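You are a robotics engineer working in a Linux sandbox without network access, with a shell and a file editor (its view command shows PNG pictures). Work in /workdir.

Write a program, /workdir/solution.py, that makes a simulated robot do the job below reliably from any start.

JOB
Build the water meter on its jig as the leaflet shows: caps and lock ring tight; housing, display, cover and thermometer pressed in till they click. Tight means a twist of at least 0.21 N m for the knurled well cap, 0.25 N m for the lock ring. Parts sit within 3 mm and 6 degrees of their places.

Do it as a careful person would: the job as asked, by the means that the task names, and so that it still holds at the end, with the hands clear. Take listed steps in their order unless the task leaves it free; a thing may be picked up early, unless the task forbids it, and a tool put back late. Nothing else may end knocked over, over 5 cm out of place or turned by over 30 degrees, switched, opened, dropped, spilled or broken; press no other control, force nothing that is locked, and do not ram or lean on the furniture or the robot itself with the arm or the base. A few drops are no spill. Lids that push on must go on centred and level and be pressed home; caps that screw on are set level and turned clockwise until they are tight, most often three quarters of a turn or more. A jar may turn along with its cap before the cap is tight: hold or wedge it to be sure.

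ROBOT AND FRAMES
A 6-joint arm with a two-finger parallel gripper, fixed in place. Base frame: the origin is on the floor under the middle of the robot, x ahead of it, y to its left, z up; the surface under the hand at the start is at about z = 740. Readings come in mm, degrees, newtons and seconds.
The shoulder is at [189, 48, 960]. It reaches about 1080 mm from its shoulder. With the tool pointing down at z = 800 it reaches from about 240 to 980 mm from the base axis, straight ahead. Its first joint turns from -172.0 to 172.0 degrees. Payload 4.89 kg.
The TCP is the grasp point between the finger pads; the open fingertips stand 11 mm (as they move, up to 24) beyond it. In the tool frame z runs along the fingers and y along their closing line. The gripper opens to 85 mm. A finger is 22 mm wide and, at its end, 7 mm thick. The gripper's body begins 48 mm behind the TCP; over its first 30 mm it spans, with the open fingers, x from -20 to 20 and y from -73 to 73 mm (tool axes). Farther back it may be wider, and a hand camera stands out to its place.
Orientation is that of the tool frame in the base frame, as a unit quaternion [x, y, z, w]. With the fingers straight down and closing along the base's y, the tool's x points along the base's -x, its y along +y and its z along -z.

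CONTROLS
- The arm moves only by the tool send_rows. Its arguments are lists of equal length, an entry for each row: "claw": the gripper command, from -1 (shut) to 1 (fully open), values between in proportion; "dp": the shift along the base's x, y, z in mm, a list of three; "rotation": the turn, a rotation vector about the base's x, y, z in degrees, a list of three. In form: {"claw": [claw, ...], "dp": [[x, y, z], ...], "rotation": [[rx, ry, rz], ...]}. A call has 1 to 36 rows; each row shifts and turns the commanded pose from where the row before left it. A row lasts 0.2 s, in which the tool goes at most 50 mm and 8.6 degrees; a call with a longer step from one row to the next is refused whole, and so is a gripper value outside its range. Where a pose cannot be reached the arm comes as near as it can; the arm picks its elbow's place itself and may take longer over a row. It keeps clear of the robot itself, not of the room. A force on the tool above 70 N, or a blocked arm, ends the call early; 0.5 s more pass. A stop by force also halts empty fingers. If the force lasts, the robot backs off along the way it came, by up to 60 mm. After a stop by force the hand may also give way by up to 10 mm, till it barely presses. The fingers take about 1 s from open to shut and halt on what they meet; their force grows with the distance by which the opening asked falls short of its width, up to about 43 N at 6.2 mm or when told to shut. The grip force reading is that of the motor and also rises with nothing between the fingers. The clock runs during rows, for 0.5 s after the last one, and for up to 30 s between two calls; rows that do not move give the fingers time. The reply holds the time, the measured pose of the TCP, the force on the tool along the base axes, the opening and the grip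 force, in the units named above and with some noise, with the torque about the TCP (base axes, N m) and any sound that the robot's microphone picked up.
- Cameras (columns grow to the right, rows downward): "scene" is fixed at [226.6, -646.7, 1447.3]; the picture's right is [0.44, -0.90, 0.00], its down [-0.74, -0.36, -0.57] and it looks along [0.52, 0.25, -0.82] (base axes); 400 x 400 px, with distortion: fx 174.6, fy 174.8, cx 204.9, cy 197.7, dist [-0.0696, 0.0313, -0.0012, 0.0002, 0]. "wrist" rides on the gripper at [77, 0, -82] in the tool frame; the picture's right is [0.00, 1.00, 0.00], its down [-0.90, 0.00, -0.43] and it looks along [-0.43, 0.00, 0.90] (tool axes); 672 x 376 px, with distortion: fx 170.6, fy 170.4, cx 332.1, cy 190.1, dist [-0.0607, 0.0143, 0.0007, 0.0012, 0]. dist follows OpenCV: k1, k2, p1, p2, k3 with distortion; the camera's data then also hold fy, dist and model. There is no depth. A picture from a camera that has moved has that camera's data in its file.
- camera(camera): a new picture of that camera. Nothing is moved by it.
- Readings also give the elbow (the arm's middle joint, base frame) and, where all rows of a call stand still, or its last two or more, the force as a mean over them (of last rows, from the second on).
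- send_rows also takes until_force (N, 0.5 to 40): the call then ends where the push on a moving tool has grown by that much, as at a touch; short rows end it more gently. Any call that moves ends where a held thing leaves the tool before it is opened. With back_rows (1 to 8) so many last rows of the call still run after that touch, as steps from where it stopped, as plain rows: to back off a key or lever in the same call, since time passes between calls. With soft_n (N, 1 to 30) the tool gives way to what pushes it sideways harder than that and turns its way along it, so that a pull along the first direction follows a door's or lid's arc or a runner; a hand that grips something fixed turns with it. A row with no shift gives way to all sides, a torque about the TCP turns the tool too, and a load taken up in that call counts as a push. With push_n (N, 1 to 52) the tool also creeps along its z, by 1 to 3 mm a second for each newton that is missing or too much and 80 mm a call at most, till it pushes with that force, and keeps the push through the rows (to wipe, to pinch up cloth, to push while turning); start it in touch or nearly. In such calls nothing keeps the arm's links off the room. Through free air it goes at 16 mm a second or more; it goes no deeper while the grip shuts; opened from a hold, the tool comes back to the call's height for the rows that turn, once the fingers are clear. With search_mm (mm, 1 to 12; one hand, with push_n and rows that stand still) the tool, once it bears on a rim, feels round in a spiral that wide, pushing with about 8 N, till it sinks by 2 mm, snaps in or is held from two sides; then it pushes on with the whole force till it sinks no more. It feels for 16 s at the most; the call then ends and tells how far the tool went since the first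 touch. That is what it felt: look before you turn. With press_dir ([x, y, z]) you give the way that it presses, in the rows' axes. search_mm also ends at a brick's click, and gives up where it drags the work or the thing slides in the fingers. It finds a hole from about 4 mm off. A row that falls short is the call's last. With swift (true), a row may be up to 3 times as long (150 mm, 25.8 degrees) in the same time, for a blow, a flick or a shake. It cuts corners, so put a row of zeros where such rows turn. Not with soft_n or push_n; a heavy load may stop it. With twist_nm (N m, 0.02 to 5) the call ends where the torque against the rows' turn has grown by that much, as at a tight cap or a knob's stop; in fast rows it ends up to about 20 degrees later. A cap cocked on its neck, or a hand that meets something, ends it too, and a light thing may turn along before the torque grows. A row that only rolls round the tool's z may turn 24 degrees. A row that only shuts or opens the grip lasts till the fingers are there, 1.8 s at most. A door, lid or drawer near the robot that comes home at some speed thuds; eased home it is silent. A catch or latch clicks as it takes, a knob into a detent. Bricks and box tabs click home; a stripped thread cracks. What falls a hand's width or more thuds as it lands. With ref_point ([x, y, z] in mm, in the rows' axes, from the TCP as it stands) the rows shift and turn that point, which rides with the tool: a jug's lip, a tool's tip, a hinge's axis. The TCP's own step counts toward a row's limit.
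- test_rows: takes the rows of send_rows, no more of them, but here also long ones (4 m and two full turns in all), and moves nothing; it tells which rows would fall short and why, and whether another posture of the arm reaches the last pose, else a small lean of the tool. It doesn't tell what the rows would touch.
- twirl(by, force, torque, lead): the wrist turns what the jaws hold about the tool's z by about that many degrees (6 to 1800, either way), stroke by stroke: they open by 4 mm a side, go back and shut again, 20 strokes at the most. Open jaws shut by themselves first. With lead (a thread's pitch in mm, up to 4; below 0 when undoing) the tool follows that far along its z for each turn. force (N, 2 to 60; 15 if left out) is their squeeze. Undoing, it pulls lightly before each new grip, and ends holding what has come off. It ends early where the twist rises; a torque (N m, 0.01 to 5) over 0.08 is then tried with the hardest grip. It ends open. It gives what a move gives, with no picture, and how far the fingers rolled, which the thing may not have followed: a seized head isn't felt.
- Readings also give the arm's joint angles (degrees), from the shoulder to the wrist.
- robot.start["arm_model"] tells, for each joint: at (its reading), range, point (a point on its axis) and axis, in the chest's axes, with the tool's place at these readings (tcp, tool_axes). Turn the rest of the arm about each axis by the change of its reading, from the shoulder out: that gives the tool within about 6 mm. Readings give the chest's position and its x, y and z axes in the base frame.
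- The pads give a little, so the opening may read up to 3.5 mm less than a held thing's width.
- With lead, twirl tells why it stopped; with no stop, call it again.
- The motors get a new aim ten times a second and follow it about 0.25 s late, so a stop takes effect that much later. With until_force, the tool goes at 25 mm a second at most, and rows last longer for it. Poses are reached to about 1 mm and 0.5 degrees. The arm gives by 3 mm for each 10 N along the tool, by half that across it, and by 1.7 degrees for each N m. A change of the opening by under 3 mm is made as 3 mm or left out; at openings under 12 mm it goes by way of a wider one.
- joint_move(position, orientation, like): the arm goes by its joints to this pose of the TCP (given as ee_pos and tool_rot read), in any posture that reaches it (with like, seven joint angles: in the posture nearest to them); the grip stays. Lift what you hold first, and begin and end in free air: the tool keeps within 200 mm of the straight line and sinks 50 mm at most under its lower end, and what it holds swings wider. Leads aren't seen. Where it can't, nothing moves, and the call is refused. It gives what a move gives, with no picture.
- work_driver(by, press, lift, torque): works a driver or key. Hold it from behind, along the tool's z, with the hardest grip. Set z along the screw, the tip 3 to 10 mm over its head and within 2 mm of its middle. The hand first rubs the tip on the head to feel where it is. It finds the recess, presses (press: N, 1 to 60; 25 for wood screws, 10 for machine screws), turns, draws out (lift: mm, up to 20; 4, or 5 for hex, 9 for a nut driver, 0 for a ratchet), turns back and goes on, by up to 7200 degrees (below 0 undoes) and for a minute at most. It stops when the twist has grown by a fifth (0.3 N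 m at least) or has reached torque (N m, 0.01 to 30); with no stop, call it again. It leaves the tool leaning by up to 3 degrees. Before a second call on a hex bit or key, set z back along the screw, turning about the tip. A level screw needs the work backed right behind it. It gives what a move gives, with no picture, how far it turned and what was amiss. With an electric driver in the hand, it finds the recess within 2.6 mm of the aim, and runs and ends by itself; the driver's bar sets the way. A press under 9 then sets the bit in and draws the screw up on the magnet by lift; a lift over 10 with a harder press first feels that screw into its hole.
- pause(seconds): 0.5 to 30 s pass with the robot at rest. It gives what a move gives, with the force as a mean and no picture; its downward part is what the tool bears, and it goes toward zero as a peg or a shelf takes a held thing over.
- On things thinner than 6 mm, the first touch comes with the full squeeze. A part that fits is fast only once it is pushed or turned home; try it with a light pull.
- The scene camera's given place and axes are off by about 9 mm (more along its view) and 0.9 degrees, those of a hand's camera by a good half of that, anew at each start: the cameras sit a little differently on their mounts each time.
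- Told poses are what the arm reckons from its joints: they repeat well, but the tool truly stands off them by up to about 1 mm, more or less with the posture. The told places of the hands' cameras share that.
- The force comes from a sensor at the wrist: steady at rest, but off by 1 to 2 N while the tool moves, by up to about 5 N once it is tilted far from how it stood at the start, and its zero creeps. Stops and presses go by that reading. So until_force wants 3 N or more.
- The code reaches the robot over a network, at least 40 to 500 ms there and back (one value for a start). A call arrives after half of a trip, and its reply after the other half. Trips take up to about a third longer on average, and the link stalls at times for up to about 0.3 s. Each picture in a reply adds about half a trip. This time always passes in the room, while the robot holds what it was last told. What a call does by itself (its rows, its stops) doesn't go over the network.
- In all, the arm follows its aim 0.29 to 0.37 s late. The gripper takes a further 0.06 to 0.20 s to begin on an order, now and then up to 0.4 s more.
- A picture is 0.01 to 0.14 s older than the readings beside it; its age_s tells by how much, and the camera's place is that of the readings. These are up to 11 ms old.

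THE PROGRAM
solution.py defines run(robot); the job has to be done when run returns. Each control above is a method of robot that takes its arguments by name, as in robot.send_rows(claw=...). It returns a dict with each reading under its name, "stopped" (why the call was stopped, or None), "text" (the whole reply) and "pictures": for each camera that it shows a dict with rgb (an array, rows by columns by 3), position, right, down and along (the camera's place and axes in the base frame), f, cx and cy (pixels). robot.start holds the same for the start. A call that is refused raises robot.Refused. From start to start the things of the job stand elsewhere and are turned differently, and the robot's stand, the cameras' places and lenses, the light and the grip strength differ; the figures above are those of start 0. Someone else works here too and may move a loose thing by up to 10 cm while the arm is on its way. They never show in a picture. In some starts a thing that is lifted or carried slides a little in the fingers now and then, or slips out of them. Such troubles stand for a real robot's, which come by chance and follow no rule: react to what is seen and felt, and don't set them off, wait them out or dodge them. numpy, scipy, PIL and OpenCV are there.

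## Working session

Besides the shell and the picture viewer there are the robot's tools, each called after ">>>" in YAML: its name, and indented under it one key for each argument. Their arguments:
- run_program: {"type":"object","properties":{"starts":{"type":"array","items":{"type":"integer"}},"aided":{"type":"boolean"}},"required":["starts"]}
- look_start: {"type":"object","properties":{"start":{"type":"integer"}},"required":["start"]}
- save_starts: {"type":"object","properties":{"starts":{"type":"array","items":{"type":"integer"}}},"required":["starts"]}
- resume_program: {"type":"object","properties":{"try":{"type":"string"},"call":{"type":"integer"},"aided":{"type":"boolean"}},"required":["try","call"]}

Start 0 reads:
clock: 0.0
ee_pos: [334.6, -351.2, 1021.9]
tool_rot: [-0.001, 1.0, -0.001, 0.0]
ft_force: [0.0, 0.0, 0.0]
ft_torque: [0.0, 0.0, 0.0]
width: 85.2
gripper_force: 0.1
joint angles: [-69.4, -6.6, 0.0, 114.1, 107.6, 90.1, -69.5]
elbow: [50.2, 48.0, 1381.9]
chest position: [-0.0, 0.1, 960.1]
chest axes: [[1.0, -0.0002, 0.0], [0.0002, 1.0, 0.0], [0.0, 0.0, 1.0]]
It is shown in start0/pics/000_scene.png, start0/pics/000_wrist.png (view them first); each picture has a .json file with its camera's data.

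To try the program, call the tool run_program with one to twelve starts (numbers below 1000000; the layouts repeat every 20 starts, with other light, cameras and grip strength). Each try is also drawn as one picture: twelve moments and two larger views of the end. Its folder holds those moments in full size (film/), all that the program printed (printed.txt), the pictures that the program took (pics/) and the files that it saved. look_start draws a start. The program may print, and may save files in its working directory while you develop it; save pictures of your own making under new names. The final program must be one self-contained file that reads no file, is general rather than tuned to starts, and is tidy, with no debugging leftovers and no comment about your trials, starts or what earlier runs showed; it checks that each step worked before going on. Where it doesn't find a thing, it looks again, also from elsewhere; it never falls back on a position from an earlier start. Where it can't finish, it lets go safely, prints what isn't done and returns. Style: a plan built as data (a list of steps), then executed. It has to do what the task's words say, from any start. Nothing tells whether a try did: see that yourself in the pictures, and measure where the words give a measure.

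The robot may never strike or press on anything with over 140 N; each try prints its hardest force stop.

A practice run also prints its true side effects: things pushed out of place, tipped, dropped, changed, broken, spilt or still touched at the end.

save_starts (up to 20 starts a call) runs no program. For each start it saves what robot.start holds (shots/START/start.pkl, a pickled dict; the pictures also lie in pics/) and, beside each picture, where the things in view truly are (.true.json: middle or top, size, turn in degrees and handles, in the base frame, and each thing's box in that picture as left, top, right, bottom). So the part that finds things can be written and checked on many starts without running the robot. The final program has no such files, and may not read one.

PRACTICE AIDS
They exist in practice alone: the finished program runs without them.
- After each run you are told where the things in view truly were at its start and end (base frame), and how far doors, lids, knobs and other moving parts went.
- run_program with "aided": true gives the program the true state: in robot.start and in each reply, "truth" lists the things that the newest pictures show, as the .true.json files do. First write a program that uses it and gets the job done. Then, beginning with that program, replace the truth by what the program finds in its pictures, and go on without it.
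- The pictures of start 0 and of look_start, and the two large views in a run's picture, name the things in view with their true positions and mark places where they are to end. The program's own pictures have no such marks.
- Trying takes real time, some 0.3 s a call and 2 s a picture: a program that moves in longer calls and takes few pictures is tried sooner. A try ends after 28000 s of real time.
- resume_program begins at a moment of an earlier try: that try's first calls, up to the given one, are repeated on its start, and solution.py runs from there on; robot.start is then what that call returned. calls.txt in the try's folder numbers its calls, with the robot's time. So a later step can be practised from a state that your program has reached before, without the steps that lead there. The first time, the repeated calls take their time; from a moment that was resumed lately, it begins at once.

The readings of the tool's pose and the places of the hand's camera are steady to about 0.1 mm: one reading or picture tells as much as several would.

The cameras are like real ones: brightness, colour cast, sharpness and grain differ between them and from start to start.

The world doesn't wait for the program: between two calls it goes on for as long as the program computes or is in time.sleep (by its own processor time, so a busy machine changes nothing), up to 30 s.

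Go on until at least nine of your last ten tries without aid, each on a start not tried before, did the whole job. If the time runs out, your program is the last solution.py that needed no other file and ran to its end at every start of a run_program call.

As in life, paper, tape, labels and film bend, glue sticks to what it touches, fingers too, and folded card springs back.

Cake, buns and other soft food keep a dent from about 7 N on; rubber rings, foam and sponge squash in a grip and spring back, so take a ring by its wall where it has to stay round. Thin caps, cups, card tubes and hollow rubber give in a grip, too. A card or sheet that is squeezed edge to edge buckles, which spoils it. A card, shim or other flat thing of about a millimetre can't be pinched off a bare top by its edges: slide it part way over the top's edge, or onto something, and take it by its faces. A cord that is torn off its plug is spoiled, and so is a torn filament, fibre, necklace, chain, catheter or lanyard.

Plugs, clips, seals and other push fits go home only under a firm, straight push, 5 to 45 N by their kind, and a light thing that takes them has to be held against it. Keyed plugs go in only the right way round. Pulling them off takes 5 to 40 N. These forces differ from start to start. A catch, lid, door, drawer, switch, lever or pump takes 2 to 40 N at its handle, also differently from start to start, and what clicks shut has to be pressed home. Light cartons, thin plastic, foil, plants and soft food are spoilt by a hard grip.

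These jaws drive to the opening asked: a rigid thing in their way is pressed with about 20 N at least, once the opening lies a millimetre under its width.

```bash
cd /workdir; ls -laR . | head -50; cat start0/pics/*.json; nproc; free -g; python3 -V; python3 -c "import cv2, scipy, numpy; print(cv2.__version__, scipy.__version__, numpy.__version__)"
```

```text
.:
total 16
drwxr-xr-x  4 agent agent 4096 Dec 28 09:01 .
drwxr-xr-x 22 root  root  4096 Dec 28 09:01 ..
drwxr-xr-x  2 agent agent 4096 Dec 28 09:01 pics
drwxr-xr-x  3 agent agent 4096 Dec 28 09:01 start0

./pics:
total 8
drwxr-xr-x 2 agent agent 4096 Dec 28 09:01 .
drwxr-xr-x 4 agent agent 4096 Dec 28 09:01 ..

./start0:
total 12
drwxr-xr-x 3 agent agent 4096 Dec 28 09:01 .
drwxr-xr-x 4 agent agent 4096 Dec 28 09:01 ..
drwxr-xr-x 2 agent agent 4096 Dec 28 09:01 pics

./start0/pics:
total 532
drwxr-xr-x 2 agent agent   4096 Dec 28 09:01 .
drwxr-xr-x 3 agent agent   4096 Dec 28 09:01 ..
-rw-r--r-- 1 agent agent    275 Jan  1  1970 000_scene.json
-rw-r--r-- 1 agent agent 201998 Jan  1  1970 000_scene.png
-rw-r--r-- 1 agent agent    272 Jan  1  1970 000_wrist.json
-rw-r--r-- 1 agent agent 322258 Jan  1  1970 000_wrist.png
{"position": [226.6, -646.7, 1447.3], "right": [0.4386, -0.8987, 0.0], "down": [-0.7352, -0.3588, -0.575], "along": [0.5168, 0.2522, -0.8181], "f": 174.6, "cx": 204.9, "cy": 197.7, "fy": 174.8, "dist": [-0.0696, 0.0313, -0.0012, 0.0002, 0], "model": "radial", "age_s": 0.078}{"position": [258.3, -351.1, 1104.1], "right": [-0.0009, 1.0, 0.0005], "down": [0.9027, 0.0006, 0.4303], "along": [0.4303, 0.0009, -0.9027], "f": 170.6, "cx": 332.1, "cy": 190.1, "fy": 170.4, "dist": [-0.0607, 0.0143, 0.0007, 0.0012, 0], "model": "radial", "age_s": 0.031}2
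               total        used        free      shared  buff/cache   available
Mem:               3           0           3           0           0           3
Swap:              0           0           0
Python 3.13.15
4.12.0 1.16.1 2.3.5
```

View /workdir/start0/pics/000_scene.png

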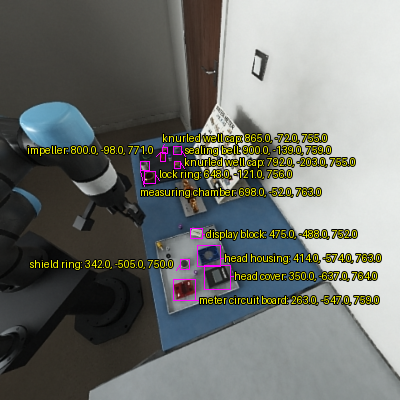

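View /workdir/start0/pics/000_wrist.png

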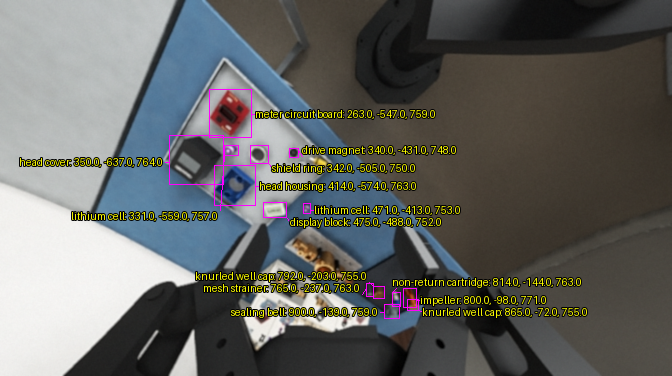

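>>> save_starts:
  starts: [0,1,2,3,4,5,6,7,8,9,10,11,12,13,14,15,16,17,18,19]

```text
shots/0: start.pkl, pics/000_scene.true.json, pics/000_wrist.true.json
shots/1: start.pkl, pics/000_scene.true.json, pics/000_wrist.true.json
shots/2: start.pkl, pics/000_scene.true.json, pics/000_wrist.true.json
shots/3: start.pkl, pics/000_scene.true.json, pics/000_wrist.true.json
shots/4: start.pkl, pics/000_scene.true.json, pics/000_wrist.true.json
shots/5: start.pkl, pics/000_scene.true.json, pics/000_wrist.true.json
shots/6: start.pkl, pics/000_scene.true.json, pics/000_wrist.true.json
shots/7: start.pkl, pics/000_scene.true.json, pics/000_wrist.true.json
shots/8: start.pkl, pics/000_scene.true.json, pics/000_wrist.true.json
shots/9: start.pkl, pics/000_scene.true.json, pics/000_wrist.true.json
shots/10: start.pkl, pics/000_scene.true.json, pics/000_wrist.true.json
shots/11: start.pkl, pics/000_scene.true.json, pics/000_wrist.true.json
shots/12: start.pkl, pics/000_scene.true.json, pics/000_wrist.true.json
shots/13: start.pkl, pics/000_scene.true.json, pics/000_wrist.true.json
shots/14: start.pkl, pics/000_scene.true.json, pics/000_wrist.true.json
shots/15: start.pkl, pics/000_scene.true.json, pics/000_wrist.true.json
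shots/16: start.pkl, pics/000_scene.true.json, pics/000_wrist.true.json
shots/17: start.pkl, pics/000_scene.true.json, pics/000_wrist.true.json
shots/18: start.pkl, pics/000_scene.true.json, pics/000_wrist.true.json
shots/19: start.pkl, pics/000_scene.true.json, pics/000_wrist.true.json
```

>>> look_start:
  start: 1

```text
clock: 0.0
ee_pos: [591.2, 127.9, 1037.6]
tool_rot: [0.001, 1.0, 0.0, 0.0]
ft_force: [0.0, 0.0, 0.0]
ft_torque: [0.0, 0.0, 0.0]
width: 85.3
gripper_force: 0.0
joint angles: [-0.6, 7.0, 0.0, 98.2, 105.1, 90.0, -0.6]
elbow: [111.9, 5.9, 1382.1]
chest position: [-0.1, 0.1, 960.0]
chest axes: [[1.0, -0.0002, 0.0], [0.0002, 1.0, 0.0], [0.0, 0.0, 1.0]]
pictures: runs/002_start1/pics/000_scene.png, runs/002_start1/pics/000_wrist.png
```

```bash
cd /workdir; ls -R shots/0; cat shots/0/pics/000_scene.true.json; echo; cat shots/0/pics/000_wrist.true.json; python3 -c "
import pickle
d=pickle.load(open('shots/0/start.pkl','rb'))
for k,v in d.items():
    if k=='pictures':
        for c,p in v.items(): print(c,{a:(b if a!='rgb' else b.shape) for a,b in p.items()})
    else: print(k,v)
"
```

```text
shots/0:
pics
start.pkl

shots/0/pics:
000_scene.json
000_scene.png
000_scene.true.json
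000_wrist.json
000_wrist.png
000_wrist.true.json
{"time_s": 0.0, "things": [{"name": "mesh strainer", "centre": [765.0, -237.0, 763.0], "size": [15.0, 15.0, 38.0], "yaw": 34.0, "tilt": 0, "foot_top_z": [744.0, 782.0]}, {"name": "non-return cartridge", "centre": [814.0, -144.0, 763.0], "size": [15.0, 15.0, 38.0], "yaw": -62.0, "tilt": 0, "foot_top_z": [744.0, 782.0]}, {"name": "measuring chamber", "centre": [698.0, -52.0, 763.0], "size": [39.0, 39.0, 38.0], "yaw": -89.0, "tilt": 0, "foot_top_z": [744.0, 782.0], "box": [140, 161, 149, 170]}, {"name": "impeller", "centre": [800.0, -98.0, 771.0], "size": [30.0, 27.0, 54.0], "yaw": -8.0, "tilt": 0, "foot_top_z": [744.0, 798.0], "box": [160, 152, 165, 161]}, {"name": "drive magnet", "centre": [340.0, -431.0, 748.0], "size": [18.0, 18.0, 9.0], "yaw": -34.0, "tilt": 0, "foot_top_z": [744.0, 753.0]}, {"name": "sealing bell", "centre": [900.0, -139.0, 759.0], "size": [50.0, 50.0, 31.0], "yaw": 39.0, "tilt": 0, "foot_top_z": [744.0, 775.0], "box": [173, 146, 181, 154]}, {"name": "shield ring", "centre": [342.0, -505.0, 750.0], "size": [34.0, 34.0, 12.0], "yaw": 55.0, "tilt": 0, "foot_top_z": [744.0, 756.0], "box": [180, 259, 189, 269]}, {"name": "lithium cell", "centre": [331.0, -559.0, 757.0], "size": [14.0, 14.0, 25.0], "yaw": 44.0, "tilt": 0, "foot_top_z": [744.0, 769.0]}, {"name": "lithium cell", "centre": [471.0, -413.0, 753.0], "size": [14.0, 14.0, 25.0], "yaw": 48.0, "tilt": 0, "foot_top_z": [740.0, 765.0]}, {"name": "meter circuit board", "centre": [263.0, -547.0, 759.0], "size": [51.0, 68.0, 11.0], "yaw": -136.0, "tilt": 0, "foot_top_z": [754.0, 765.0], "box": [173, 279, 195, 300]}, {"name": "knurled well cap", "centre": [865.0, -72.0, 755.0], "size": [31.0, 31.0, 22.0], "yaw": -118.0, "tilt": 0, "foot_top_z": [744.0, 766.0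], "box": [162, 147, 167, 153]}, {"name": "knurled well cap", "centre": [792.0, -203.0, 755.0], "size": [31.0, 31.0, 22.0], "yaw": 45.0, "tilt": 0, "foot_top_z": [744.0, 766.0], "box": [174, 161, 180, 168]}, {"name": "lock ring", "centre": [648.0, -121.0, 756.0], "size": [59.0, 59.0, 24.0], "yaw": -138.0, "tilt": 0, "foot_top_z": [744.0, 768.0], "box": [144, 171, 155, 183]}, {"name": "head housing", "centre": [414.0, -574.0, 763.0], "size": [58.0, 78.0, 38.0], "yaw": -136.0, "tilt": 0, "foot_top_z": [744.0, 782.0], "box": [197, 245, 220, 266]}, {"name": "display block", "centre": [475.0, -488.0, 752.0], "size": [44.0, 30.0, 17.0], "yaw": 98.0, "tilt": 0, "foot_top_z": [744.0, 761.0], "box": [190, 228, 202, 238]}, {"name": "head cover", "centre": [350.0, -637.0, 764.0], "size": [58.0, 78.0, 40.0], "yaw": -136.0, "tilt": 0, "foot_top_z": [744.0, 784.0], "box": [204, 265, 230, 289]}]}
{"time_s": 0.0, "things": [{"name": "mesh strainer", "centre": [765.0, -237.0, 763.0], "size": [15.0, 15.0, 38.0], "yaw": 34.0, "tilt": 0, "foot_top_z": [744.0, 782.0], "box": [366, 283, 373, 296]}, {"name": "non-return cartridge", "centre": [814.0, -144.0, 763.0], "size": [15.0, 15.0, 38.0], "yaw": -62.0, "tilt": 0, "foot_top_z": [744.0, 782.0], "box": [392, 292, 400, 306]}, {"name": "measuring chamber", "centre": [698.0, -52.0, 763.0], "size": [39.0, 39.0, 38.0], "yaw": -89.0, "tilt": 0, "foot_top_z": [744.0, 782.0]}, {"name": "impeller", "centre": [800.0, -98.0, 771.0], "size": [30.0, 27.0, 54.0], "yaw": -8.0, "tilt": 0, "foot_top_z": [744.0, 798.0], "box": [403, 288, 416, 307]}, {"name": "drive magnet", "centre": [340.0, -431.0, 748.0], "size": [18.0, 18.0, 9.0], "yaw": -34.0, "tilt": 0, "foot_top_z": [744.0, 753.0], "box": [289, 148, 298, 157]}, {"name": "sealing bell", "centre": [900.0,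 -139.0, 759.0], "size": [50.0, 50.0, 31.0], "yaw": 39.0, "tilt": 0, "foot_top_z": [744.0, 775.0], "box": [384, 304, 399, 318]}, {"name": "shield ring", "centre": [342.0, -505.0, 750.0], "size": [34.0, 34.0, 12.0], "yaw": 55.0, "tilt": 0, "foot_top_z": [744.0, 756.0], "box": [250, 145, 268, 163]}, {"name": "lithium cell", "centre": [331.0, -559.0, 757.0], "size": [14.0, 14.0, 25.0], "yaw": 44.0, "tilt": 0, "foot_top_z": [744.0, 769.0], "box": [224, 145, 238, 155]}, {"name": "lithium cell", "centre": [471.0, -413.0, 753.0], "size": [14.0, 14.0, 25.0], "yaw": 48.0, "tilt": 0, "foot_top_z": [740.0, 765.0], "box": [303, 203, 310, 213]}, {"name": "meter circuit board", "centre": [263.0, -547.0, 759.0], "size": [51.0, 68.0, 11.0], "yaw": -136.0, "tilt": 0, "foot_top_z": [754.0, 765.0], "box": [209, 89, 251, 137]}, {"name": "knurled well cap", "centre": [865.0, -72.0, 755.0], "size": [31.0, 31.0, 22.0], "yaw": -118.0, "tilt": 0, "foot_top_z": [744.0, 766.0], "box": [407, 299, 418, 310]}, {"name": "knurled well cap", "centre": [792.0, -203.0, 755.0], "size": [31.0, 31.0, 22.0], "yaw": 45.0, "tilt": 0, "foot_top_z": [744.0, 766.0], "box": [373, 286, 384, 298]}, {"name": "lock ring", "centre": [648.0, -121.0, 756.0], "size": [59.0, 59.0, 24.0], "yaw": -138.0, "tilt": 0, "foot_top_z": [744.0, 768.0]}, {"name": "head housing", "centre": [414.0, -574.0, 763.0], "size": [58.0, 78.0, 38.0], "yaw": -136.0, "tilt": 0, "foot_top_z": [744.0, 782.0], "box": [214, 165, 255, 205]}, {"name": "display block", "centre": [475.0, -488.0, 752.0], "size": [44.0, 30.0, 17.0], "yaw": 98.0, "tilt": 0, "foot_top_z": [744.0, 761.0], "box": [263, 202, 286, 217]}, {"name": "head cover", "centre": [350.0, -637.0, 764.0], "size": [58.0, 78.0, 40.0], "yaw": -136.0, "tilt": 0, "foot_top_z": [744.0, 784.0], "box":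 [169, 135, 223, 184]}]}stopped None
text clock: 0.0
ee_pos: [334.6, -351.2, 1021.9]
tool_rot: [-0.001, 1.0, -0.001, 0.0]
ft_force: [0.0, 0.0, 0.0]
ft_torque: [0.0, 0.0, 0.0]
width: 85.2
gripper_force: 0.1
joint angles: [-69.4, -6.6, 0.0, 114.1, 107.6, 90.1, -69.5]
elbow: [50.2, 48.0, 1381.9]
chest position: [-0.0, 0.1, 960.1]
chest axes: [[1.0, -0.0002, 0.0], [0.0002, 1.0, 0.0], [0.0, 0.0, 1.0]]
clock 0.0
ee_pos [334.6, -351.2, 1021.9]
tool_rot [-0.001, 1.0, -0.001, 0.0]
ft_force [0.0, 0.0, 0.0]
ft_torque [0.0, 0.0, 0.0]
width 85.2
gripper_force 0.1
joint angles [-69.4, -6.6, 0.0, 114.1, 107.6, 90.1, -69.5]
elbow [50.2, 48.0, 1381.9]
chest position [-0.0, 0.1, 960.1]
chest axes [[1.0, -0.0002, 0.0], [0.0002, 1.0, 0.0], [0.0, 0.0, 1.0]]
scene {'position': array([ 226.6, -646.7, 1447.3]), 'right': array([ 0.4386, -0.8987,  0.    ]), 'down': array([-0.7352, -0.3588, -0.575 ]), 'along': array([ 0.5168,  0.2522, -0.8181]), 'f': 174.6, 'cx': 204.9, 'cy': 197.7, 'fy': 174.8, 'dist': array([-0.0696,  0.0313, -0.0012,  0.0002,  0.    ]), 'model': 'radial', 'age_s': 0.078, 'rgb': (400, 400, 3)}
wrist {'position': array([ 258.3, -351.1, 1104.1]), 'right': array([-9.e-04,  1.e+00,  5.e-04]), 'down': array([9.027e-01, 6.000e-04, 4.303e-01]), 'along': array([ 4.303e-01,  9.000e-04, -9.027e-01]), 'f': 170.6, 'cx': 332.1, 'cy': 190.1, 'fy': 170.4, 'dist': array([-0.0607,  0.0143,  0.0007,  0.0012,  0.    ]), 'model': 'radial', 'age_s': 0.031, 'rgb': (376, 672, 3)}
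arm_model {'at': [-69.44, -6.55, 0.0, 114.12, 107.6, 90.05, -69.5], 'range': [[-170.0, 170.0], [-95.0, 112.0], [0.0, 0.0], [2.0, 164.0], [-66.0, 273.0], [-170.0, 170.0], [-175.0, 175.0]], 'point': [[60.0, 0.0, 0.0], [189.2, 48.5, 0.0], [189.2, 48.5, 0.0], [49.5, 47.9, 422.2], [180.8, -302.0, 303.9], [299.7, -257.4, 303.9], [334.7, -351.2, 204.0]], 'axis': [[0.0, 0.0, 1.0], [0.9363, 0.3512, 0.0], [0.0, 0.0, 0.0], [0.9363, 0.3512, 0.0], [-0.9363, -0.3512, 0.0], [-0.3512, 0.9363, -0.0006], [-0.0006, -0.0009, -1.0]], 'slides': [False, False, False, False, False, False, False], 'tcp': [334.7, -351.3, 61.9], 'tool_axes': [[-1.0, -0.0011, 0.0006], [-0.0011, 1.0, -0.0009], [-0.0006, -0.0009, -1.0]]}
```

View /workdir/runs/002_start1/pics/000_scene.png

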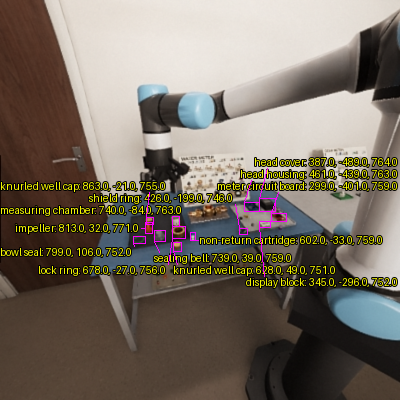

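View /workdir/runs/002_start1/pics/000_wrist.png

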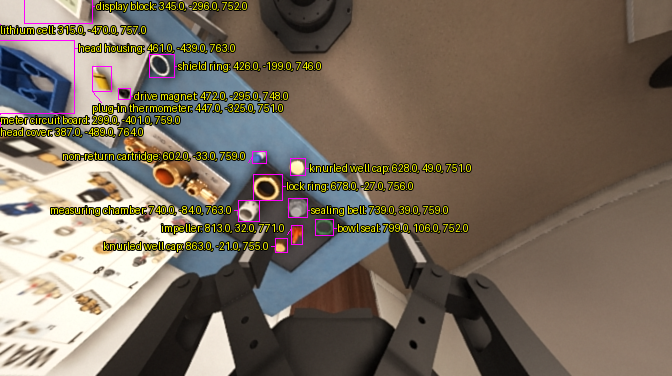

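```bash
cd /workdir; mkdir -p dev; python3 -c "
import json,pickle,numpy as np,cv2
W=[];S=[]
for s in range(20):
    d=pickle.load(open(f'shots/{s}/start.pkl','rb'))
    t=json.load(open(f'shots/{s}/pics/000_wrist.true.json'))['things']
    print('==',s,d['ee_pos'],d['tool_rot'],d['joint angles'],'scene',d['pictures']['scene']['position'],d['pictures']['scene']['f'],d['pictures']['scene']['rgb'].shape,'wrist f',d['pictures']['wrist']['f'],d['pictures']['wrist']['rgb'].shape, d['pictures']['wrist']['position']-d['ee_pos'],d['pictures']['wrist']['along'], d['chest position'])
    if s<6:
      for x in t: print('  ',x['name'],x['centre'],x['size'],x['yaw'],x['tilt'],x['foot_top_z'],{k:v for k,v in x.items() if k not in ('name','centre','size','yaw','tilt','foot_top_z','box')})
    else: print(len(t), sorted(x['name'][:8] for x in t))
    W.append(cv2.resize(d['pictures']['wrist']['rgb'],(672,376)));S.append(cv2.resize(d['pictures']['scene']['rgb'],(400,400)))
for k in range(2):
  cv2.imwrite(f'dev/w{k}.png',np.vstack([np.hstack(W[k*10+i*2:k*10+i*2+2]) for i in range(5)])[:,:,::-1])
cv2.imwrite('dev/s.png',np.vstack([np.hstack(S[i*5:i*5+5]) for i in range(4)])[:,:,::-1])
"
```

```text
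== 0 [334.6, -351.2, 1021.9] [-0.001, 1.0, -0.001, 0.0] [-69.4, -6.6, 0.0, 114.1, 107.6, 90.1, -69.5] scene [ 226.6 -646.7 1447.3] 174.6 (400, 400, 3) wrist f 170.6 (376, 672, 3) [-76.3   0.1  82.2] [ 4.303e-01  9.000e-04 -9.027e-01] [-0.0, 0.1, 960.1]
   mesh strainer [765.0, -237.0, 763.0] [15.0, 15.0, 38.0] 34.0 0 [744.0, 782.0] {}
   non-return cartridge [814.0, -144.0, 763.0] [15.0, 15.0, 38.0] -62.0 0 [744.0, 782.0] {}
   measuring chamber [698.0, -52.0, 763.0] [39.0, 39.0, 38.0] -89.0 0 [744.0, 782.0] {}
   impeller [800.0, -98.0, 771.0] [30.0, 27.0, 54.0] -8.0 0 [744.0, 798.0] {}
   drive magnet [340.0, -431.0, 748.0] [18.0, 18.0, 9.0] -34.0 0 [744.0, 753.0] {}
   sealing bell [900.0, -139.0, 759.0] [50.0, 50.0, 31.0] 39.0 0 [744.0, 775.0] {}
   shield ring [342.0, -505.0, 750.0] [34.0, 34.0, 12.0] 55.0 0 [744.0, 756.0] {}
   lithium cell [331.0, -559.0, 757.0] [14.0, 14.0, 25.0] 44.0 0 [744.0, 769.0] {}
   lithium cell [471.0, -413.0, 753.0] [14.0, 14.0, 25.0] 48.0 0 [740.0, 765.0] {}
   meter circuit board [263.0, -547.0, 759.0] [51.0, 68.0, 11.0] -136.0 0 [754.0, 765.0] {}
   knurled well cap [865.0, -72.0, 755.0] [31.0, 31.0, 22.0] -118.0 0 [744.0, 766.0] {}
   knurled well cap [792.0, -203.0, 755.0] [31.0, 31.0, 22.0] 45.0 0 [744.0, 766.0] {}
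   lock ring [648.0, -121.0, 756.0] [59.0, 59.0, 24.0] -138.0 0 [744.0, 768.0] {}
   head housing [414.0, -574.0, 763.0] [58.0, 78.0, 38.0] -136.0 0 [744.0, 782.0] {}
   display block [475.0, -488.0, 752.0] [44.0, 30.0, 17.0] 98.0 0 [744.0, 761.0] {}
   head cover [350.0, -637.0, 764.0] [58.0, 78.0, 40.0] -136.0 0 [744.0, 784.0] {}
== 1 [591.2, 127.9, 1037.6] [0.001, 1.0, 0.0, 0.0] [-0.6, 7.0, 0.0, 98.2, 105.1, 90.0, -0.6] scene [ 225.9  490.3 1291.8] 184.8 (400, 400, 3) wrist f 170.6 (376, 672, 3) [-77.1   0.5  81.9] [ 4.299e-01 -5.000e-04 -9.029e-01] [-0.1, 0.1, 960.0]
   non-return cartridge [602.0, -33.0, 759.0] [15.0, 15.0, 38.0] -100.0 0 [740.0, 778.0] {}
   measuring chamber [740.0, -84.0, 763.0] [39.0, 39.0, 38.0] -132.0 0 [744.0, 782.0] {}
   impeller [813.0, 32.0, 771.0] [30.0, 27.0, 54.0] 117.0 0 [744.0, 798.0] {}
   drive magnet [472.0, -295.0, 748.0] [18.0, 18.0, 9.0] -31.0 0 [744.0, 753.0] {}
   bowl seal [799.0, 106.0, 752.0] [50.0, 50.0, 5.0] -132.0 0 [750.0, 755.0] {}
   sealing bell [739.0, 39.0, 759.0] [50.0, 50.0, 31.0] -132.0 0 [744.0, 775.0] {}
   shield ring [426.0, -199.0, 746.0] [34.0, 34.0, 12.0] 56.0 0 [740.0, 752.0] {}
   lithium cell [315.0, -470.0, 757.0] [14.0, 14.0, 25.0] 142.0 0 [744.0, 769.0] {}
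   meter circuit board [299.0, -401.0, 759.0] [51.0, 68.0, 11.0] -135.0 0 [754.0, 765.0] {}
   knurled well cap [863.0, -21.0, 755.0] [31.0, 31.0, 22.0] -58.0 0 [744.0, 766.0] {}
   knurled well cap [628.0, 49.0, 751.0] [31.0, 31.0, 22.0] 61.0 0 [740.0, 763.0] {}
   lock ring [678.0, -27.0, 756.0] [59.0, 59.0, 24.0] -132.0 0 [744.0, 768.0] {}
   head housing [461.0, -439.0, 763.0] [58.0, 78.0, 38.0] -135.0 0 [744.0, 782.0] {}
   display block [345.0, -296.0, 752.0] [44.0, 30.0, 17.0] -135.0 0 [744.0, 761.0] {}
   head cover [387.0, -489.0, 764.0] [58.0, 78.0, 40.0] -135.0 0 [744.0, 784.0] {}
   plug-in thermometer [447.0, -325.0, 751.0] [14.0, 14.0, 38.0] -107.0 90 [744.0, 758.0] {}
== 2 [405.5, -229.7, 1074.1] [0.0, 1.0, 0.0, 0.0] [-52.5, -12.9, 0.0, 111.5, 98.5, 90.0, -52.5] scene [ 228.9 -645.8 1289.4] 161.6 (400, 400, 3) wrist f 170.6 (376, 672, 3) [-77.4  -0.3  81.8] [ 4.295e-01  3.000e-04 -9.031e-01] [-0.2, -0.0, 960.0]
   mesh strainer [855.0, -152.0, 763.0] [15.0, 15.0, 38.0] 140.0 0 [744.0, 782.0] {}
   non-return cartridge [864.0, -102.0, 763.0] [15.0, 15.0, 38.0] -38.0 0 [744.0, 782.0] {}
   measuring chamber [775.0, -156.0, 763.0] [39.0, 39.0, 38.0] -103.0 0 [744.0, 782.0] {}
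   impeller [812.0, -60.0, 771.0] [30.0, 27.0, 54.0] -140.0 0 [744.0, 798.0] {}
   drive magnet [543.0, -398.0, 744.0] [18.0, 18.0, 9.0] 120.0 0 [740.0, 749.0] {}
   sealing bell [813.0, -224.0, 759.0] [50.0, 50.0, 31.0] 20.0 0 [744.0, 775.0] {}
   shield ring [425.0, -465.0, 750.0] [34.0, 34.0, 12.0] -122.0 0 [744.0, 756.0] {}
   lithium cell [555.0, -572.0, 753.0] [14.0, 14.0, 25.0] -7.0 0 [740.0, 765.0] {}
   lithium cell [396.0, -328.0, 753.0] [14.0, 14.0, 25.0] -71.0 0 [740.0, 765.0] {}
   meter circuit board [334.0, -507.0, 759.0] [51.0, 68.0, 11.0] -135.0 0 [754.0, 765.0] {}
   knurled well cap [873.0, -12.0, 755.0] [31.0, 31.0, 22.0] -139.0 0 [744.0, 766.0] {}
   knurled well cap [748.0, -20.0, 755.0] [31.0, 31.0, 22.0] 12.0 0 [744.0, 766.0] {}
   lock ring [684.0, -96.0, 756.0] [59.0, 59.0, 24.0] -130.0 0 [744.0, 768.0] {}
   head housing [503.0, -519.0, 763.0] [58.0, 78.0, 38.0] -152.0 0 [744.0, 782.0] {}
   display block [472.0, -407.0, 752.0] [44.0, 30.0, 17.0] -2.0 0 [744.0, 761.0] {}
   head cover [423.0, -595.0, 764.0] [58.0, 78.0, 40.0] -135.0 0 [744.0, 784.0] {}
== 3 [331.3, -335.7, 1035.6] [-0.001, 1.0, -0.001, 0.0] [-69.1, -9.3, 0.0, 114.3, 105.1, 90.1, -69.2] scene [ 222.7 -643.7 1286.9] 173.2 (400, 400, 3) wrist f 170.6 (376, 672, 3) [-76.6  -0.8  82.2] [ 4.296e-01 -3.000e-04 -9.030e-01] [-0.0, -0.0, 959.9]
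   mesh strainer [721.0, -226.0, 763.0] [15.0, 15.0, 38.0] 91.0 0 [744.0, 782.0] {}
   non-return cartridge [702.0, -157.0, 763.0] [15.0, 15.0, 38.0] -170.0 0 [744.0, 782.0] {}
   measuring chamber [621.0, -163.0, 763.0] [39.0, 39.0, 38.0] -138.0 0 [744.0, 782.0] {}
   impeller [688.0, -103.0, 771.0] [30.0, 27.0, 54.0] -138.0 0 [744.0, 798.0] {}
   drive magnet [265.0, -571.0, 748.0] [18.0, 18.0, 9.0] -62.0 0 [744.0, 753.0] {}
   bowl seal [700.0, 20.0, 752.0] [50.0, 50.0, 5.0] -138.0 0 [750.0, 755.0] {}
   sealing bell [632.0, -40.0, 759.0] [50.0, 50.0, 31.0] -138.0 0 [744.0, 775.0] {}
   shield ring [356.0, -342.0, 746.0] [34.0, 34.0, 12.0] 126.0 0 [740.0, 752.0] {}
   lithium cell [351.0, -435.0, 757.0] [14.0, 14.0, 25.0] -5.0 0 [744.0, 769.0] {}
   lithium cell [276.0, -388.0, 757.0] [14.0, 14.0, 25.0] 130.0 0 [744.0, 769.0] {}
   meter circuit board [199.0, -560.0, 759.0] [51.0, 68.0, 11.0] -125.0 0 [754.0, 765.0] {}
   knurled well cap [755.0, -24.0, 755.0] [31.0, 31.0, 22.0] 28.0 0 [744.0, 766.0] {}
   knurled well cap [774.0, -132.0, 755.0] [31.0, 31.0, 22.0] 114.0 0 [744.0, 766.0] {}
   lock ring [565.0, -100.0, 756.0] [59.0, 59.0, 24.0] -138.0 0 [744.0, 768.0] {}
   head housing [353.0, -558.0, 763.0] [58.0, 78.0, 38.0] -125.0 0 [744.0, 782.0] {}
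   display block [269.0, -312.0, 748.0] [44.0, 30.0, 17.0] -130.0 0 [740.0, 757.0] {}
== 4 [445.3, -126.2, 1008.8] [0.0, 1.0, 0.0, 0.0] [-37.4, -12.1, 0.0, 120.6, 108.6, 90.0, -37.4] scene [  59.7 -498.9 1289.4] 162.0 (400, 400, 3) wrist f 170.6 (376, 672, 3) [-76.8  -0.4  82.2] [ 4.314e-01 -1.000e-04 -9.021e-01] [0.1, -0.1, 959.8]
   mesh strainer [881.0, -300.0, 759.0] [15.0, 15.0, 38.0] 152.0 0 [740.0, 778.0] {}
   non-return cartridge [868.0, -250.0, 763.0] [15.0, 15.0, 38.0] 133.0 0 [744.0, 782.0] {}
   measuring chamber [752.0, -221.0, 763.0] [39.0, 39.0, 38.0] 31.0 0 [744.0, 782.0] {}
   impeller [810.0, -247.0, 771.0] [30.0, 27.0, 54.0] 61.0 0 [744.0, 798.0] {}
   drive magnet [338.0, -471.0, 748.0] [18.0, 18.0, 9.0] -59.0 0 [744.0, 753.0] {}
   bowl seal [821.0, -14.0, 752.0] [50.0, 50.0, 5.0] -135.0 0 [750.0, 755.0] {}
   sealing bell [776.0, -119.0, 759.0] [50.0, 50.0, 31.0] 106.0 0 [744.0, 775.0] {}
   shield ring [493.0, -528.0, 750.0] [34.0, 34.0, 12.0] -102.0 0 [744.0, 756.0] {}
   lithium cell [465.0, -393.0, 753.0] [14.0, 14.0, 25.0] -44.0 0 [740.0, 765.0] {}
   lithium cell [266.0, -536.0, 757.0] [14.0, 14.0, 25.0] 148.0 0 [744.0, 769.0] {}
   meter circuit board [302.0, -585.0, 759.0] [51.0, 68.0, 11.0] -133.0 0 [754.0, 765.0] {}
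   knurled well cap [991.0, -172.0, 751.0] [31.0, 31.0, 22.0] -162.0 0 [740.0, 763.0] {}
   knurled well cap [938.0, -119.0, 755.0] [31.0, 31.0, 22.0] 128.0 0 [744.0, 766.0] {}
   lock ring [869.0, -162.0, 756.0] [59.0, 59.0, 24.0] -61.0 0 [744.0, 768.0] {}
   head housing [455.0, -604.0, 763.0] [58.0, 78.0, 38.0] -133.0 0 [744.0, 782.0] {}
   display block [507.0, -424.0, 748.0] [44.0, 30.0, 17.0] -35.0 0 [740.0, 757.0] {}
== 5 [219.0, -463.6, 1034.9] [0.0, 1.0, 0.0, 0.0] [-86.9, -0.7, 0.0, 106.7, 106.0, 90.0, -86.9] scene [ 400.  -643.7 1447.1] 191.3 (400, 400, 3) wrist f 170.6 (376, 672, 3) [-76.2   0.5  82.1] [ 4.305e-01  4.000e-04 -9.025e-01] [0.1, -0.1, 960.2]
   mesh strainer [903.0, -52.0, 763.0] [15.0, 15.0, 38.0] 80.0 0 [744.0, 782.0] {}
   non-return cartridge [810.0, -125.0, 763.0] [15.0, 15.0, 38.0] 36.0 0 [744.0, 782.0] {}
   measuring chamber [876.0, -140.0, 763.0] [39.0, 39.0, 38.0] -38.0 0 [744.0, 782.0] {}
   impeller [1061.0, -141.0, 767.0] [30.0, 27.0, 54.0] -121.0 0 [740.0, 794.0] {}
   drive magnet [537.0, -451.0, 748.0] [18.0, 18.0, 9.0] -84.0 0 [744.0, 753.0] {}
   bowl seal [908.0, 42.0, 752.0] [50.0, 50.0, 5.0] -138.0 0 [750.0, 755.0] {}
   sealing bell [841.0, -19.0, 759.0] [50.0, 50.0, 31.0] -138.0 0 [744.0, 775.0] {}
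   shield ring [596.0, -463.0, 750.0] [34.0, 34.0, 12.0] -147.0 0 [744.0, 756.0] {}
   lithium cell [573.0, -424.0, 757.0] [14.0, 14.0, 25.0] 71.0 0 [744.0, 769.0] {}
   lithium cell [704.0, -479.0, 753.0] [14.0, 14.0, 25.0] 117.0 0 [740.0, 765.0] {}
   meter circuit board [435.0, -549.0, 759.0] [51.0, 68.0, 11.0] -135.0 0 [754.0, 765.0] {}
   knurled well cap [934.0, -102.0, 755.0] [31.0, 31.0, 22.0] 143.0 0 [744.0, 766.0] {}
   knurled well cap [1001.0, -54.0, 755.0] [31.0, 31.0, 22.0] 142.0 0 [744.0, 766.0] {}
   lock ring [775.0, -80.0, 756.0] [59.0, 59.0, 24.0] -138.0 0 [744.0, 768.0] {}
   head housing [608.0, -593.0, 763.0] [58.0, 78.0, 38.0] -50.0 0 [744.0, 782.0] {}
   display block [465.0, -449.0, 752.0] [44.0, 30.0, 17.0] -19.0 0 [744.0, 761.0] {}
== 6 [491.4, -313.3, 1070.4] [0.0, 1.0, 0.0, 0.0] [-50.5, 4.1, 0.0, 96.4, 100.5, 90.0, -50.5] scene [ 223.5  489.9 1450.9] 193.5 (400, 400, 3) wrist f 170.6 (376, 672, 3) [-76.5   0.3  81.9] [ 0.4297  0.0013 -0.9029] [-0.1, 0.0, 960.1]
16 ['bowl sea', 'display ', 'drive ma', 'head hou', 'impeller', 'knurled ', 'knurled ', 'lithium ', 'lithium ', 'lock rin', 'measurin', 'mesh str', 'meter ci', 'non-retu', 'sealing ', 'shield r']
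== 7 [307.2, -363.3, 996.7] [0.001, 1.0, 0.0, 0.0] [-73.5, -6.2, 0.0, 117.7, 111.5, 90.0, -73.4] scene [ 400.2 -643.3 1286.9] 204.4 (400, 400, 3) wrist f 170.6 (376, 672, 3) [-76.5   0.2  82.1] [ 4.303e-01 -2.000e-04 -9.027e-01] [0.1, 0.1, 959.8]
16 ['bowl sea', 'display ', 'drive ma', 'head hou', 'impeller', 'knurled ', 'knurled ', 'lithium ', 'lithium ', 'lock rin', 'measurin', 'mesh str', 'meter ci', 'non-retu', 'sealing ', 'shield r']
== 8 [591.2, -243.2, 1004.3] [0.0, 1.0, 0.0, 0.0] [-37.8, 13.3, 0.0, 95.6, 109.0, 90.0, -37.8] scene [  53.1 -644.3 1446.8] 175.8 (400, 400, 3) wrist f 170.6 (376, 672, 3) [-76.3   0.1  82.2] [ 4.323e-01 -7.000e-04 -9.017e-01] [0.2, 0.1, 960.1]
16 ['bowl sea', 'display ', 'drive ma', 'head hou', 'impeller', 'knurled ', 'knurled ', 'lithium ', 'lithium ', 'lock rin', 'measurin', 'mesh str', 'meter ci', 'non-retu', 'sealing ', 'shield r']
== 9 [433.1, -308.4, 1039.7] [0.0, 1.0, 0.0, 0.0] [-55.6, -1.7, 0.0, 107.0, 105.2, 90.0, -55.6] scene [ 223.7 -646.7 1445.9] 180.1 (400, 400, 3) wrist f 170.6 (376, 672, 3) [-76.    0.2  82.1] [ 4.304e-01  9.000e-04 -9.026e-01] [-0.1, -0.0, 960.1]
16 ['bowl sea', 'display ', 'drive ma', 'head cov', 'head hou', 'impeller', 'knurled ', 'knurled ', 'lithium ', 'lithium ', 'lock rin', 'measurin', 'mesh str', 'meter ci', 'sealing ', 'shield r']
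== 10 [557.1, 64.9, 1018.5] [0.0, 1.0, 0.001, 0.0] [-8.1, 1.5, 0.0, 106.9, 108.4, 89.9, -8.1] scene [ 399.6 -642.8 1446.9] 197.2 (400, 400, 3) wrist f 170.6 (376, 672, 3) [-76.4   0.   82.2] [ 0.429   0.0029 -0.9033] [0.1, -0.0, 960.0]
16 ['bowl sea', 'display ', 'drive ma', 'head cov', 'head hou', 'impeller', 'knurled ', 'knurled ', 'lithium ', 'lock rin', 'measurin', 'mesh str', 'meter ci', 'non-retu', 'sealing ', 'shield r']
== 11 [620.2, -105.2, 1020.1] [0.001, 1.0, 0.0, -0.001] [-24.2, 10.8, 0.0, 96.3, 107.0, 90.0, -24.2] scene [ 221.7 -641.3 1448.5] 180.7 (400, 400, 3) wrist f 170.6 (376, 672, 3) [-76.3   0.6  82.3] [ 4.285e-01 -6.000e-04 -9.035e-01] [-0.2, 0.2, 960.0]
16 ['bowl sea', 'display ', 'drive ma', 'head cov', 'head hou', 'impeller', 'knurled ', 'knurled ', 'lithium ', 'lock rin', 'measurin', 'mesh str', 'meter ci', 'non-retu', 'sealing ', 'shield r']
== 12 [389.5, -250.8, 1067.6] [0.0, 1.0, 0.001, 0.001] [-56.2, -12.9, 0.0, 112.4, 99.5, 89.9, -56.2] scene [  58.8 -498.8 1288.2] 207.4 (400, 400, 3) wrist f 170.6 (376, 672, 3) [-78.9  -0.7  81.3] [ 4.323e-01  2.000e-04 -9.017e-01] [0.0, -0.1, 960.1]
16 ['bowl sea', 'display ', 'drive ma', 'head hou', 'impeller', 'knurled ', 'knurled ', 'lithium ', 'lithium ', 'lock rin', 'measurin', 'mesh str', 'meter ci', 'non-retu', 'sealing ', 'shield r']
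== 13 [559.4, -34.3, 1078.2] [0.0, 1.0, 0.0, 0.0] [-19.5, -0.6, 0.0, 100.1, 99.6, 90.0, -19.4] scene [ 226.8 -496.1 1287.6] 155.8 (400, 400, 3) wrist f 170.6 (376, 672, 3) [-77.2   0.5  81.7] [ 4.307e-01  3.000e-04 -9.026e-01] [-0.2, 0.0, 960.0]
16 ['bowl sea', 'display ', 'drive ma', 'head hou', 'impeller', 'knurled ', 'knurled ', 'lithium ', 'lithium ', 'lock rin', 'measurin', 'mesh str', 'meter ci', 'non-retu', 'sealing ', 'shield r']
== 14 [230.5, -387.7, 1057.1] [0.0, 1.0, 0.0, 0.0] [-84.7, -11.1, 0.0, 112.6, 101.4, 90.0, -84.7] scene [ 222.1 -643.6 1446.9] 181.3 (400, 400, 3) wrist f 170.6 (376, 672, 3) [-76.6   0.3  81.7] [ 0.4301  0.0017 -0.9028] [-0.1, -0.0, 959.9]
16 ['bowl sea', 'display ', 'drive ma', 'head cov', 'head hou', 'impeller', 'knurled ', 'knurled ', 'lithium ', 'lithium ', 'lock rin', 'measurin', 'meter ci', 'plug-in ', 'sealing ', 'shield r']
== 15 [333.9, -546.4, 1066.4] [-0.002, 1.0, -0.001, -0.001] [-76.0, 14.9, 0.0, 84.2, 99.2, 90.1, -76.2] scene [ 400.9  638.1 1292.8] 208.0 (400, 400, 3) wrist f 170.6 (376, 672, 3) [-76.1   0.2  82.2] [ 0.4273  0.0013 -0.9041] [-0.1, -0.2, 960.1]
16 ['bowl sea', 'display ', 'drive ma', 'head hou', 'impeller', 'knurled ', 'knurled ', 'lithium ', 'lithium ', 'lock rin', 'measurin', 'mesh str', 'meter ci', 'non-retu', 'sealing ', 'shield r']
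== 16 [515.7, -278.2, 1020.1] [0.001, 1.0, 0.001, 0.001] [-46.0, 5.9, 0.0, 102.0, 107.9, 89.9, -45.9] scene [ 399.3 -644.4 1446.2] 157.8 (400, 400, 3) wrist f 170.6 (376, 672, 3) [-76.7   0.8  81.9] [ 0.4318  0.0011 -0.902 ] [-0.0, -0.1, 959.9]
16 ['bowl sea', 'display ', 'drive ma', 'head cov', 'head hou', 'impeller', 'knurled ', 'knurled ', 'lithium ', 'lock rin', 'measurin', 'mesh str', 'meter ci', 'non-retu', 'sealing ', 'shield r']
== 17 [507.8, -192.9, 1065.3] [0.0, 1.0, 0.0, 0.0] [-39.2, -2.1, 0.0, 103.5, 101.4, 90.0, -39.2] scene [  53.6 -641.8 1288.3] 172.8 (400, 400, 3) wrist f 170.6 (376, 672, 3) [-77.1  -0.2  82. ] [ 4.299e-01 -9.000e-04 -9.029e-01] [-0.0, 0.0, 960.1]
16 ['bowl sea', 'display ', 'drive ma', 'head hou', 'impeller', 'knurled ', 'knurled ', 'lithium ', 'lithium ', 'lock rin', 'measurin', 'mesh str', 'meter ci', 'non-retu', 'sealing ', 'shield r']
== 18 [570.0, -301.0, 1058.5] [0.0, 1.0, 0.0, 0.0] [-43.6, 12.5, 0.0, 88.4, 100.9, 90.0, -43.6] scene [  54.7 -641.4 1289.4] 164.3 (400, 400, 3) wrist f 170.6 (376, 672, 3) [-77.2  -0.4  82. ] [ 0.4308  0.002  -0.9024] [-0.0, -0.0, 960.0]
16 ['bowl sea', 'display ', 'drive ma', 'head cov', 'head hou', 'impeller', 'knurled ', 'knurled ', 'lithium ', 'lithium ', 'lock rin', 'measurin', 'mesh str', 'meter ci', 'sealing ', 'shield r']
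== 19 [559.6, 30.6, 1007.2] [0.001, 1.0, 0.0, 0.0] [-12.0, 1.9, 0.0, 108.3, 110.2, 90.0, -11.9] scene [ 406.5 -644.  1288.2] 159.6 (400, 400, 3) wrist f 170.6 (376, 672, 3) [-77.1   0.7  81.8] [ 4.302e-01 -6.000e-04 -9.027e-01] [0.1, -0.1, 959.9]
16 ['bowl sea', 'display ', 'drive ma', 'head hou', 'impeller', 'knurled ', 'knurled ', 'lithium ', 'lithium ', 'lock rin', 'measurin', 'mesh str', 'meter ci', 'non-retu', 'sealing ', 'shield r']
```

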